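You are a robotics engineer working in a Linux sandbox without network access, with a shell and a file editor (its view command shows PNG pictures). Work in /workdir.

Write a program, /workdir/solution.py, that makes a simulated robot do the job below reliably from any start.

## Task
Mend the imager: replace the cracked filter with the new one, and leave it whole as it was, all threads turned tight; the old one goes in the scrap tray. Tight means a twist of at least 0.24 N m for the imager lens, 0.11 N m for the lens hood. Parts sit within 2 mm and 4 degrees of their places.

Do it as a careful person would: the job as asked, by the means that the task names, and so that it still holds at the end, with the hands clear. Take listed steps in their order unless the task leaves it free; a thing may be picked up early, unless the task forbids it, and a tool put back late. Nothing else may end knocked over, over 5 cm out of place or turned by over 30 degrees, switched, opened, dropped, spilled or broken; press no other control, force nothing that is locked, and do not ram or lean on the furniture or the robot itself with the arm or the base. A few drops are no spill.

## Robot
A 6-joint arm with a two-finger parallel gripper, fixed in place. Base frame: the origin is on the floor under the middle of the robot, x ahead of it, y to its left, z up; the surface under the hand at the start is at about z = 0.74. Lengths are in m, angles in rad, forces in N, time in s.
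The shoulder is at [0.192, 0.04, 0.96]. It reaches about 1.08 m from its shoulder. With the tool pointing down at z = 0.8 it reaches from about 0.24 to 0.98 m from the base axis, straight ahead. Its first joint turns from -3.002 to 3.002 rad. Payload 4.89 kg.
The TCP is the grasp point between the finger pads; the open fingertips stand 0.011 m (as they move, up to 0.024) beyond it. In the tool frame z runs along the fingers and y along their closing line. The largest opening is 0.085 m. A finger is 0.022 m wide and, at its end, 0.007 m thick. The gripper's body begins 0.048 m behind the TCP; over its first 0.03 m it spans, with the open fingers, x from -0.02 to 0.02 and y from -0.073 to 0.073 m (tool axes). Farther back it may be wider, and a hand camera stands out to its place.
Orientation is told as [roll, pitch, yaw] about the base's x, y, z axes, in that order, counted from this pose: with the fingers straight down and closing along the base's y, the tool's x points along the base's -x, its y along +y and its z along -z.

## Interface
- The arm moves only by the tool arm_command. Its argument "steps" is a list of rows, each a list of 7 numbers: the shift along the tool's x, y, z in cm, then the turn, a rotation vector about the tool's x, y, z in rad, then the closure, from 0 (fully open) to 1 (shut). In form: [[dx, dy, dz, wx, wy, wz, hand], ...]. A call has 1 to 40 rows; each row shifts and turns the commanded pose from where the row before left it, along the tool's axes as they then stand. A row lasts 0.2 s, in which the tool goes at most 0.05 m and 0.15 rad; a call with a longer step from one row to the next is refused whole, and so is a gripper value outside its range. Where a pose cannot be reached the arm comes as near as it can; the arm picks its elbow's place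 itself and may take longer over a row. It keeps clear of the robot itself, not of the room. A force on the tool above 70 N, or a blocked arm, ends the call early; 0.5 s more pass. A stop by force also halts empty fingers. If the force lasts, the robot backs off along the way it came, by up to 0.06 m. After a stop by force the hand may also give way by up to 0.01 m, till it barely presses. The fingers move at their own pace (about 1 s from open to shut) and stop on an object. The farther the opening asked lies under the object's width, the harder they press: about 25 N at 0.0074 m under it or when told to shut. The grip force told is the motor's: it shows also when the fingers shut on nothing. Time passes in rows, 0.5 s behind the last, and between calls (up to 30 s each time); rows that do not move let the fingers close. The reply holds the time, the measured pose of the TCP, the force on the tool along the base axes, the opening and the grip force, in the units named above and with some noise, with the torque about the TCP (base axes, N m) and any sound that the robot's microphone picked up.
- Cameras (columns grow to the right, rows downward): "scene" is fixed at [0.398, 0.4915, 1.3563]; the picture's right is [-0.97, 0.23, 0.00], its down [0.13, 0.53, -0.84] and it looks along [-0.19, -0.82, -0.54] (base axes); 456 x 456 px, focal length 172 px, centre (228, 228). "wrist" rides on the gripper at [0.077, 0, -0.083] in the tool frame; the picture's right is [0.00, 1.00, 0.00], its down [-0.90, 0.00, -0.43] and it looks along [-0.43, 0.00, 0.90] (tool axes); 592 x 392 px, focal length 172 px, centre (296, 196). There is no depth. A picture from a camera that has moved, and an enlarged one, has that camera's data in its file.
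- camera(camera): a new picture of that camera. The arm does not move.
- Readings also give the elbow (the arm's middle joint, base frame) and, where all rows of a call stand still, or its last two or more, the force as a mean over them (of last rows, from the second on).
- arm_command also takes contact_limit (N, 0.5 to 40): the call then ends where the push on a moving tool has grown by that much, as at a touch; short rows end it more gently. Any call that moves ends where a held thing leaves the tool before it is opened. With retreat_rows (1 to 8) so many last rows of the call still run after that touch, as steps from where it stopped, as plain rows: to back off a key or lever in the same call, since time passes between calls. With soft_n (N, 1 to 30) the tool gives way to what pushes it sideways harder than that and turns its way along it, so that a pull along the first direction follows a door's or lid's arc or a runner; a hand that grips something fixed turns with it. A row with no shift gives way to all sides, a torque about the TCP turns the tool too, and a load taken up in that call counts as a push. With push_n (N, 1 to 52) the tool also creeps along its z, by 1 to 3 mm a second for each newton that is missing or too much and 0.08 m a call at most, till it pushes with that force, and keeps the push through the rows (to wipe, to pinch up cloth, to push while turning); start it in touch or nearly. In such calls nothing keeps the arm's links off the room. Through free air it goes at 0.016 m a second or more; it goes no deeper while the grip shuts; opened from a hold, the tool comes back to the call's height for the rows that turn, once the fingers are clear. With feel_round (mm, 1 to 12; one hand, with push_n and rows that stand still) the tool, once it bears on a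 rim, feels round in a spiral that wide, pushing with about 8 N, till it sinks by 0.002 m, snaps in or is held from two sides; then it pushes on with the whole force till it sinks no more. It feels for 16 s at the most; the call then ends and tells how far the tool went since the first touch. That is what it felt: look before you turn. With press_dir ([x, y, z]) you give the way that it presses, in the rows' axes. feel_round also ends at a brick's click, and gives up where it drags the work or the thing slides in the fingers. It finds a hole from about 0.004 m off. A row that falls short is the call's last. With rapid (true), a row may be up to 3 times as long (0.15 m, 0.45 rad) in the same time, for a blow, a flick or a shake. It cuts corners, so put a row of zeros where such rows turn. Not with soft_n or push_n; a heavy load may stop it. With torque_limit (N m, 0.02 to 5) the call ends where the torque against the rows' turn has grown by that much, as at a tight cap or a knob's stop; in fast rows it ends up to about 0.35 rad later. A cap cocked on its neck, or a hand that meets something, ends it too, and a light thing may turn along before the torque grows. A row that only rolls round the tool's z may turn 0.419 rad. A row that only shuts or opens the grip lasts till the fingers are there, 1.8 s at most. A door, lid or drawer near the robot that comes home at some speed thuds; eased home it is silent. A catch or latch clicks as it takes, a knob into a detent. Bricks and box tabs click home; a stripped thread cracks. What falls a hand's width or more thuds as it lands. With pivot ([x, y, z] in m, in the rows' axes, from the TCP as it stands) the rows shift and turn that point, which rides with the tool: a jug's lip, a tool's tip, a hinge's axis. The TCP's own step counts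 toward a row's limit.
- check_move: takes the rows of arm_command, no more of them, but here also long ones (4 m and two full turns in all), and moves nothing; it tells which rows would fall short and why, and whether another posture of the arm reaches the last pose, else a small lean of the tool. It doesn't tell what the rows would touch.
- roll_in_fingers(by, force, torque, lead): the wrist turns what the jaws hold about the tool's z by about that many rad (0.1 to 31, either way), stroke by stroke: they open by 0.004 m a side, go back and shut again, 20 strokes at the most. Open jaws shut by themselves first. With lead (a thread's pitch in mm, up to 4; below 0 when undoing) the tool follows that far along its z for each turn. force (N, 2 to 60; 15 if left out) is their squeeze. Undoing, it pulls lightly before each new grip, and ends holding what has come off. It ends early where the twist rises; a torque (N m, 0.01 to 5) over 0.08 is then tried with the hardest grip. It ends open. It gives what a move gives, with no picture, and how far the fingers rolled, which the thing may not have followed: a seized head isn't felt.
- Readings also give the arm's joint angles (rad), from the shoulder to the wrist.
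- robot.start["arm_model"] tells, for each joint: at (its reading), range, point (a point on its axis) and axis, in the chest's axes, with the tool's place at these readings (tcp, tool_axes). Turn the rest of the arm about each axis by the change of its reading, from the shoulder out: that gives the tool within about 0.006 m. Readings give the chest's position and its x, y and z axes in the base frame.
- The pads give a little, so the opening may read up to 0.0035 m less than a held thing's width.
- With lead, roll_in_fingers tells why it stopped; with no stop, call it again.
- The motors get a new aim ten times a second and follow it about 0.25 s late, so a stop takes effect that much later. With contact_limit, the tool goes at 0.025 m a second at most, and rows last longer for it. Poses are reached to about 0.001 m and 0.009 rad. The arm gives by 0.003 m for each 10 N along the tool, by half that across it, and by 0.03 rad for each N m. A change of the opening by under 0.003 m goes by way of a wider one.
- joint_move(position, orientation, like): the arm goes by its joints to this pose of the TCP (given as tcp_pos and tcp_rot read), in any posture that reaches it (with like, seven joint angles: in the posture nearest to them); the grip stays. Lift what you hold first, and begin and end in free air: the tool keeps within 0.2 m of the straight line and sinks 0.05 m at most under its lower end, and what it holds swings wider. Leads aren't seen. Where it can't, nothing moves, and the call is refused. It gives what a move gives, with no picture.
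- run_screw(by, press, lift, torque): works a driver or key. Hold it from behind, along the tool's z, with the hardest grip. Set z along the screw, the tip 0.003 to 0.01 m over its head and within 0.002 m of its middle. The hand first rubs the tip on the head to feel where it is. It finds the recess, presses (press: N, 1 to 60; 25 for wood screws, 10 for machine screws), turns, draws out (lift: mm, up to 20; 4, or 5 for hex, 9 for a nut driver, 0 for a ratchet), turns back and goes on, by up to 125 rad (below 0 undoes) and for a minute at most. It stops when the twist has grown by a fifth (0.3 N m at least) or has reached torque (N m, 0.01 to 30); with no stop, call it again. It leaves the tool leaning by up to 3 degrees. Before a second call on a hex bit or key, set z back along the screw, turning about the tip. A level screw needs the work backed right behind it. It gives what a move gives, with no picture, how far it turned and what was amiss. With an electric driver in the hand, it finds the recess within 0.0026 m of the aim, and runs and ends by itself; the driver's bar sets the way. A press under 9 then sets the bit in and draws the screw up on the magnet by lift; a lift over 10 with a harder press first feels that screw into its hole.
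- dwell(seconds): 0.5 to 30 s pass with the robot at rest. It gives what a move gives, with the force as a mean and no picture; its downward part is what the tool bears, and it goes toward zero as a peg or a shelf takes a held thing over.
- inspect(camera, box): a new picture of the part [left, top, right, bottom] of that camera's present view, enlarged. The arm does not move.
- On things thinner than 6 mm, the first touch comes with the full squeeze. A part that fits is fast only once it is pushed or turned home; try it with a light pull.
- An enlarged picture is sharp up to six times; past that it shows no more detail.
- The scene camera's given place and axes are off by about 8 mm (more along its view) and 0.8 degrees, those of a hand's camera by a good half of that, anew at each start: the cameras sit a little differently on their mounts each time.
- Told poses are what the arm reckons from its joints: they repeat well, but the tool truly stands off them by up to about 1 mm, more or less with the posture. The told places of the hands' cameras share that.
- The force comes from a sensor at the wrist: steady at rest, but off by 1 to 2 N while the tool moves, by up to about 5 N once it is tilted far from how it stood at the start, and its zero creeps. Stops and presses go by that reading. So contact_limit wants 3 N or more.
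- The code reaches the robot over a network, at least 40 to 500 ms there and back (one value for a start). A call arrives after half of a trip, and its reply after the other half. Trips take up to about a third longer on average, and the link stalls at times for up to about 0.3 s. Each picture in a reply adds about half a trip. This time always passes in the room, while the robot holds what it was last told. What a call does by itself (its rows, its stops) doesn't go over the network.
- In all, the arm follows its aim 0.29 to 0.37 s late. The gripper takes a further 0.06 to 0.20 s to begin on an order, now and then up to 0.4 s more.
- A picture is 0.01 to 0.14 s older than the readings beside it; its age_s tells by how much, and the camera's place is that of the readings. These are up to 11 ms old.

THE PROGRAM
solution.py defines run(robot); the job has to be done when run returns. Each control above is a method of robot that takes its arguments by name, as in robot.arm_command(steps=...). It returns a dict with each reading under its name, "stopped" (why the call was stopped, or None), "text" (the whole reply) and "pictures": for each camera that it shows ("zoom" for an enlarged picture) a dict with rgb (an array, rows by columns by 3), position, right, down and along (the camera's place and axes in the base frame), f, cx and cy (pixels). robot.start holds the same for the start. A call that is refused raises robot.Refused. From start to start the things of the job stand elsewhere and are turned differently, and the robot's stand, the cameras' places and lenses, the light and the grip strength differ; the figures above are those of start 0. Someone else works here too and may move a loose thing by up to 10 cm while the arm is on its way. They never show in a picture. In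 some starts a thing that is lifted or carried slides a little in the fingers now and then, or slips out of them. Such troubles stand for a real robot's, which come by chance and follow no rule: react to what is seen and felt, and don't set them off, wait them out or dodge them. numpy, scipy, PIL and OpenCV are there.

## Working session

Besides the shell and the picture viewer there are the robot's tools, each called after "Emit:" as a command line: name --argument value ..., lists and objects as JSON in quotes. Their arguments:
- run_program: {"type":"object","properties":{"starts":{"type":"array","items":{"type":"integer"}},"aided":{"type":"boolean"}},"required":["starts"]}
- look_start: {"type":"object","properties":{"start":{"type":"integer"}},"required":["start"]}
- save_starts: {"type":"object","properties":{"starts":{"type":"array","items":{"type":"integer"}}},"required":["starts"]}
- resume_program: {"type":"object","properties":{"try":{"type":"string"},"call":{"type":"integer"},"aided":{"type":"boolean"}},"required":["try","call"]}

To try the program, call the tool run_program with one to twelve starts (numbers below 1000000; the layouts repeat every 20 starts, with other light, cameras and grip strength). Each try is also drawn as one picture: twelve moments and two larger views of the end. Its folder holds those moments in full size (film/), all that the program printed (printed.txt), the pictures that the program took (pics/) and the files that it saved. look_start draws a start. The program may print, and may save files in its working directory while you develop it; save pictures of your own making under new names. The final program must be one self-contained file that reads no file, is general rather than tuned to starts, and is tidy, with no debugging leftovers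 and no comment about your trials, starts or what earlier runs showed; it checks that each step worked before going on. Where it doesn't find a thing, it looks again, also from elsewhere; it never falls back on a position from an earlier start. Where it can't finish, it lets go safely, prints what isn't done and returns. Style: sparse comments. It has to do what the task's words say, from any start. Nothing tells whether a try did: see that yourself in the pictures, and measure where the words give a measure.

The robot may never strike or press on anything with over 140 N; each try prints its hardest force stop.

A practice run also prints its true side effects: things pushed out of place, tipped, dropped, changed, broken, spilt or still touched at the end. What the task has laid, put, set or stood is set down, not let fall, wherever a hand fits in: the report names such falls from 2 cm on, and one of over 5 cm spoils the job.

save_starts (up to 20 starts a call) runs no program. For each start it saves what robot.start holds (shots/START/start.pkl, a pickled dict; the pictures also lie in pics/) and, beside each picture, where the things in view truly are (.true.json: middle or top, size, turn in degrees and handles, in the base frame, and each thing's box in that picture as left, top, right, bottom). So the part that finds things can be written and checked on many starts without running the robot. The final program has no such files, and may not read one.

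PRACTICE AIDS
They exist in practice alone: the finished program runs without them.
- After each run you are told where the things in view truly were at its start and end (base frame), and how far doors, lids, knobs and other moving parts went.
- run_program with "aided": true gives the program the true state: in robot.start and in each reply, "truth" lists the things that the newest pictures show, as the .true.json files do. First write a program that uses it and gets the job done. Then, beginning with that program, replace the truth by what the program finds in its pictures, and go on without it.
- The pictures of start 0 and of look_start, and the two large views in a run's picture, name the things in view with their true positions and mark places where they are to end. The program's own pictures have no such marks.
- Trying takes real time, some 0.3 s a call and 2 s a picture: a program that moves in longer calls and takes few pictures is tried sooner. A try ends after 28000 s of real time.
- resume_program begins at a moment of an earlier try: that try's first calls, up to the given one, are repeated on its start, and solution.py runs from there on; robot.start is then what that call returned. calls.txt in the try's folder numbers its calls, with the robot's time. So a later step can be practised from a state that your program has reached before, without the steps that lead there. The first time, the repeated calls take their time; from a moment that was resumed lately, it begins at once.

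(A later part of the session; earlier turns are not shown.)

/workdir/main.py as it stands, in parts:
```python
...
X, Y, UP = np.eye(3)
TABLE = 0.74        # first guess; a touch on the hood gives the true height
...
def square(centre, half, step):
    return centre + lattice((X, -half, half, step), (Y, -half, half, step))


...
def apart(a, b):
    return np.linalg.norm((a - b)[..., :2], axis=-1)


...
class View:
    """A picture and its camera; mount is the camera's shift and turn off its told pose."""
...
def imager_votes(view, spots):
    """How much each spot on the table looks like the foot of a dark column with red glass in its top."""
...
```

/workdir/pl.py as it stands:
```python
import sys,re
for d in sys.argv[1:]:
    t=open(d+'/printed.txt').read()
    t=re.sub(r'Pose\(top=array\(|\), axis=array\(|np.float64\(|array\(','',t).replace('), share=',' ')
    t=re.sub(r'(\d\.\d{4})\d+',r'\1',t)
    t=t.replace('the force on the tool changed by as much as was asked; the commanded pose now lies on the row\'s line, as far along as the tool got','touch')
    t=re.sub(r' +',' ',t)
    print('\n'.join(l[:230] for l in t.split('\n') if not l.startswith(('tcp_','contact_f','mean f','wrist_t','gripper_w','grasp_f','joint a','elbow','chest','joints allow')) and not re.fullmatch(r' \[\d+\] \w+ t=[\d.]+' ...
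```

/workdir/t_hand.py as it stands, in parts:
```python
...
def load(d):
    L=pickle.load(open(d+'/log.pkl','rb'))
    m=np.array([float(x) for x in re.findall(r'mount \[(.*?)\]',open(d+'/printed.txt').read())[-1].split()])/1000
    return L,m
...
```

```bash
cd /workdir && python3 pl.py runs/016_start11 | head -50; python3 - <<'E'
import pickle,numpy as np
for k in range(20):
    s=pickle.load(open(f'/workdir/shots/{k}/start.pkl','rb')); print(k,s['joint angles'],s['chest position'],s['tcp_pos'], np.round(s['pictures']['scene']['position'],2))
E
```

```text
 [3] scene t=2.2 new filter [0.507, 0.564, 0.747] tilt 0; lens hood [0.394, 0.735, 0.864] tilt 0;
 [7] wrist t=7.8 imager lens [0.394, 0.735, 0.832] tilt 0;
imager [ 0.552 -0.432 0.74 ] [ 0.5731, -0.4564, 0.8985][0., 0., 1.] 0.3021))
imager [ 0.536 -0.776 0.74 ] [ 0.5398, -0.7962, 0.8529][0., 0., 1.] 0.4395))
imager [ 0.664 -0.672 0.74 ] [ 0.6516, -0.6642, 0.8566][0., 0., 1.] 0.1436))
imager [ 0.64 -0.68 0.74] [ 0.6436, -0.6819, 0.8901][0., 0., 1.] 0.1215))
map_bench: the imager is not to be seen
imager [ 0.56 -0.44 0.74] [ 0.5694, -0.4324, 0.9196][0., 0., 1.] 0.3461))
imager [ 0.536 -0.784 0.74 ] [ 0.5394, -0.7889, 0.8655][0., 0., 1.] 0.3825))
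imager [ 0.656 -0.68 0.74 ] [ 0.6636, -0.6645, 0.8414][0., 0., 1.] 0.1318))
imager [ 0.672 -0.664 0.74 ] [ 0.6778, -0.6796, 0.9027][0., 0., 1.] 0.1813))
imager [ 0.56 -0.464 0.74 ] [ 0.5303, -0.4903, 0.8469][0., 0., 1.] 0.3480))
map_bench: the imager is not to be seen
imager [ 0.56 -0.472 0.74 ] [ 0.5836, -0.4888, 0.8651][0., 0., 1.] 0.2857))
imager [ 0.536 -0.784 0.74 ] [ 0.5389, -0.7947, 0.8552][0., 0., 1.] 0.3956))
imager [ 0.648 -0.68 0.74 ] [ 0.6539, -0.6623, 0.8617][0., 0., 1.] 0.1428))
imager [ 0.624 -0.68 0.74 ] [ 0.6183, -0.6826, 0.8636][0., 0., 1.] 0.1657))
imager [ 0.672 -0.664 0.74 ] [ 0.6665, -0.6648, 0.8404][0., 0., 1.] 0.1611))
imager [ 0.56 -0.512 0.74 ] [ 0.5886, -0.4931, 0.8455][0., 0., 1.] 0.2934))
map_bench: the imager is not to be seen
Not done: map_bench: the imager is not to be seen

0 [-1.276, -0.087, 0.0, 1.855, 1.766, 1.571, -1.274] [-0.0, 0.0001, 0.9601] [0.3184, -0.3883, 1.0646] [0.4  0.49 1.36]
1 [0.143, 0.01, 0.0, 1.782, 1.791, 1.571, 0.141] [-0.0, 0.0, 0.9601] [0.5229, 0.2019, 1.0572] [ 0.4  -0.49  1.51]
2 [0.487, -0.243, 0.0, 2.03, 1.785, 1.571, 0.487] [-0.0, 0.0001, 0.9599] [0.3338, 0.2962, 1.0466] [0.06 0.65 1.35]
3 [0.236, 0.087, 0.0, 1.621, 1.709, 1.571, 0.236] [-0.0001, 0.0001, 0.9601] [0.5398, 0.2529, 1.0874] [0.4  0.65 1.51]
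4 [0.611, -0.173, 0.0, 1.813, 1.639, 1.571, 0.611] [-0.0002, -0.0, 0.9601] [0.3254, 0.3496, 1.1097] [0.06 0.65 1.35]
5 [0.948, -0.155, 0.0, 1.871, 1.716, 1.571, 0.948] [0.0003, -0.0, 0.96] [0.1972, 0.4213, 1.0813] [ 0.05 -0.64  1.52]
6 [1.642, 0.07, 0.0, 1.628, 1.698, 1.571, 1.641] [0.0001, -0.0001, 0.96] [-0.1103, 0.5079, 1.0916] [0.22 0.65 1.51]
7 [1.367, 0.124, 0.0, 1.543, 1.669, 1.571, 1.367] [0.0001, -0.0001, 0.9603] [0.0384, 0.5589, 1.102] [ 0.05 -0.64  1.36]
8 [0.651, -0.028, 0.0, 1.604, 1.576, 1.571, 0.651] [0.0001, 0.0, 0.96] [0.3606, 0.3974, 1.1408] [ 0.05 -0.64  1.36]
9 [0.691, 0.154, 0.0, 1.566, 1.719, 1.571, 0.689] [0.0, -0.0, 0.9601] [0.4007, 0.4557, 1.0805] [ 0.05 -0.64  1.36]
10 [-1.45, 0.279, 0.0, 1.384, 1.663, 1.571, -1.45] [0.0001, 0.0, 0.9599] [0.2656, -0.5865, 1.09] [0.4  0.49 1.52]
11 [0.058, 0.005, 0.0, 1.78, 1.784, 1.567, 0.058] [-0.0001, 0.0, 0.96] [0.5358, 0.1627, 1.0599] [ 0.4  -0.64  1.36]
12 [0.881, 0.183, 0.0, 1.578, 1.761, 1.571, 0.881] [-0.0001, 0.0, 0.96] [0.3147, 0.5191, 1.0618] [0.06 0.65 1.36]
13 [1.114, -0.024, 0.0, 1.861, 1.838, 1.571, 1.114] [0.0, 0.0, 0.9599] [0.1467, 0.4792, 1.04] [0.4  0.65 1.51]
14 [0.368, -0.119, 0.0, 1.709, 1.592, 1.571, 0.368] [-0.0, 0.0, 0.9601] [0.4241, 0.2841, 1.1322] [0.06 0.65 1.51]
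15 [0.408, 0.023, 0.0, 1.628, 1.651, 1.571, 0.408] [-0.0, -0.0001, 0.96] [0.4661, 0.3217, 1.1116] [0.06 0.5  1.51]
16 [0.635, 0.134, 0.0, 1.501, 1.635, 1.571, 0.635] [-0.0002, 0.0001, 0.96] [0.4213, 0.4333, 1.1139] [ 0.05 -0.49  1.36]
17 [0.815, -0.072, 0.0, 1.676, 1.604, 1.571, 0.817] [-0.0002, 0.0001, 0.96] [0.2785, 0.4282, 1.1287] [ 0.05 -0.64  1.52]
18 [0.503, -0.003, 0.0, 1.803, 1.799, 1.571, 0.503] [0.0001, 0.0, 0.9601] [0.4165, 0.3489, 1.0544] [0.06 0.65 1.51]
19 [1.068, 0.293, 0.0, 1.435, 1.728, 1.571, 1.068] [-0.0001, 0.0, 0.9601] [0.2364, 0.5991, 1.0633] [ 0.4  -0.49  1.52]
```

View /workdir/runs/016_start11/film.png

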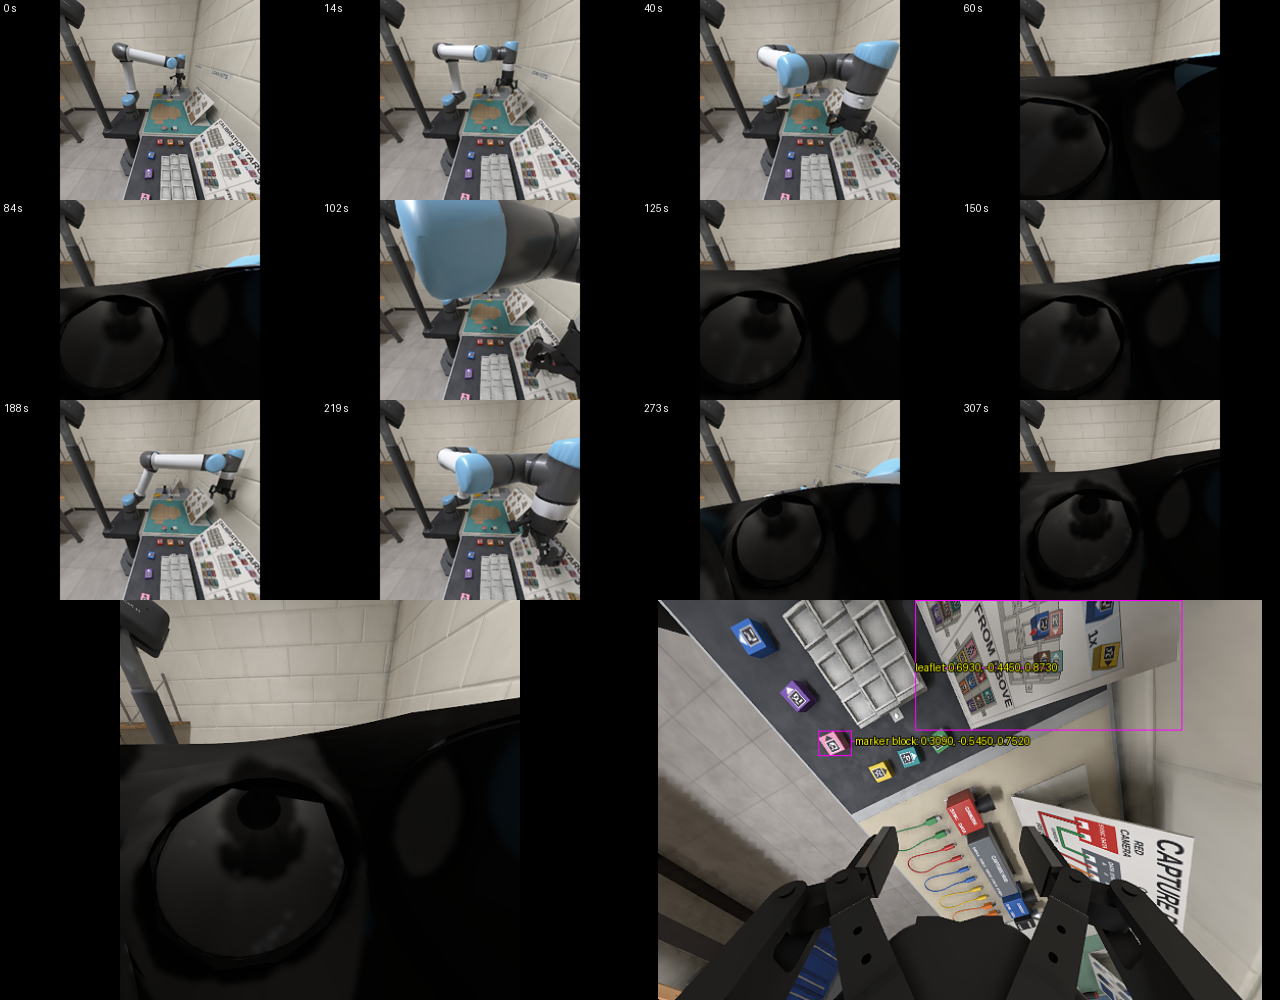

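```bash
cd /workdir && cat > t_vote.py <<'E'
import pickle,glob,numpy as np,sys
from main import *
np.set_printoptions(precision=2,suppress=True,linewidth=200)
LAY=pickle.load(open('lay.pkl','rb'))
spots = square(TABLE * UP, 1.0, 0.008).reshape(-1, 3)
spots = spots[(abs(apart(spots, 0) - 0.62) < 0.33) & (spots[:, 0] > -0.3)]
for d in sorted(glob.glob('runs/016*')):
    k=int(d.split('start')[1])%20; c=np.array(LAY[k]['lens hood'][0])
    L=pickle.load(open(d+'/log.pkl','rb'))
    o=d[-7:]
    for p in L[:12]:
        if p['kind']=='zoom': break
        v=View(p,on_hand=p['kind']=='wrist'); s=imager_votes(v,spots)
        near=apart(spots,c)<0.025; far=apart(spots,c)>0.1
        t=np.nanmax(np.where(near,s,-9)) ; f=np.where(far,np.nan_to_num(s,nan=-9),-9)
        o+=f" {p['kind'][0]}{apart(v.pos,c):.2f}:{t:.2f}/{f.max():.2f}"
    print(o)
E
python3 t_vote.py
```

```text
_start0 s1.04:1.28/1.05 w0.30:-9.00/1.00 w0.30:-9.00/1.02 w0.24:1.50/1.05 w0.10:1.50/1.05 w0.13:1.50/0.82 w0.13:1.50/0.82
_start1 s1.13:1.50/1.00 w0.37:-9.00/1.10 w0.44:1.50/0.87 w0.51:-9.00/0.83 w0.27:-9.00/0.77 w0.23:1.50/0.94 w0.15:1.50/1.11 w0.06:1.50/1.12 w0.11:1.50/0.78 w0.13:1.50/0.72
start10 s0.99:1.50/1.25 w0.35:-9.00/0.92 w0.28:1.50/0.84 w0.21:-9.00/1.26 w0.05:1.50/1.10 w0.11:1.50/0.93 w0.14:1.50/1.42
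start11 s1.38:0.89/0.99 w0.52:-9.00/0.67 w0.58:-9.00/0.94 w0.65:-9.00/0.94 w0.87:1.13/1.05 w0.79:-9.00/0.97 w0.76:-9.00/0.86 w1.01:-9.00/1.05 w1.02:-9.00/1.00 w1.09:-9.00/1.01
start12 s0.44:1.50/1.05 w0.27:-9.00/1.15 w0.29:-9.00/0.99 w0.24:1.50/1.13 w0.10:1.50/1.29 w0.13:1.50/0.82 w0.12:1.49/1.18
_start2 s0.34:1.50/1.36 w0.32:1.50/1.49 w0.40:-9.00/0.90 w0.42:-9.00/1.05 w0.24:-9.00/1.32 w0.19:1.50/0.99 w0.11:1.50/1.20 w0.06:1.50/1.10 w0.11:1.50/0.89 w0.13:1.50/1.18
_start3 s0.06:1.50/1.09 w0.38:-9.00/0.96 w0.45:1.50/0.50 w0.51:-9.00/0.77 w0.27:-9.00/1.06 w0.24:1.47/0.94 w0.16:1.50/1.15 w0.07:1.50/1.15 w0.11:1.50/0.96 w0.13:1.50/0.88
_start5 s1.30:1.50/1.07 w0.40:-9.00/1.18 w0.41:-9.00/1.14 w0.35:1.50/1.50 w0.13:1.50/1.50 w0.16:1.50/1.13 w0.15:1.50/1.24
_start6 s0.19:1.50/1.24 w0.58:-9.00/1.10 w0.52:1.50/1.03 w0.45:-9.00/1.03 w0.23:1.50/1.07 w0.31:-9.00/1.04 w0.34:-9.00/1.10 w0.14:1.50/1.10 w0.13:1.50/0.83 w0.08:1.50/1.50
_start7 s1.32:1.08/1.21 w0.44:-9.00/1.13 w0.40:1.50/1.14 w0.32:-9.00/1.11 w0.12:1.50/1.09 w0.18:1.50/1.14 w0.19:1.50/1.13
_start8 s1.29:1.19/1.05 w0.22:1.50/1.09 w0.27:-9.00/1.08 w0.27:-9.00/1.09 w0.14:1.50/1.26 w0.14:1.50/1.03 w0.11:1.50/1.09
_start9 s1.40:1.11/1.08 w0.26:1.50/1.04 w0.32:-9.00/0.94 w0.31:-9.00/1.08 w0.12:1.50/0.91 w0.12:1.50/0.56 w0.09:1.50/1.07
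```

```bash
cd /workdir && python3 - <<'E'
import pickle,numpy as np,cv2
L=pickle.load(open('runs/016_start0/log.pkl','rb'))
ims=[]
for p in L:
    if p['n'] in (59,66,71,139,143,148,99,108,123,128,130,131,132,133,134,135,136,137) and p['kind']=='zoom':
        im=np.asarray(p['rgb']).astype(np.float32); im=(255*(im/255)**0.6).astype(np.uint8)
        im=cv2.resize(im,(444,294),interpolation=cv2.INTER_AREA); cv2.putText(im,str(p['n']),(5,20),0,0.7,(0,255,0),2); ims.append(im)
ims=ims[:12]
while len(ims)%3: ims.append(ims[0]*0)
cv2.imwrite('v/a.png',np.vstack([np.hstack(ims[i:i+3]) for i in range(0,len(ims),3)])[...,::-1])
E
```

```text
(no output)
```

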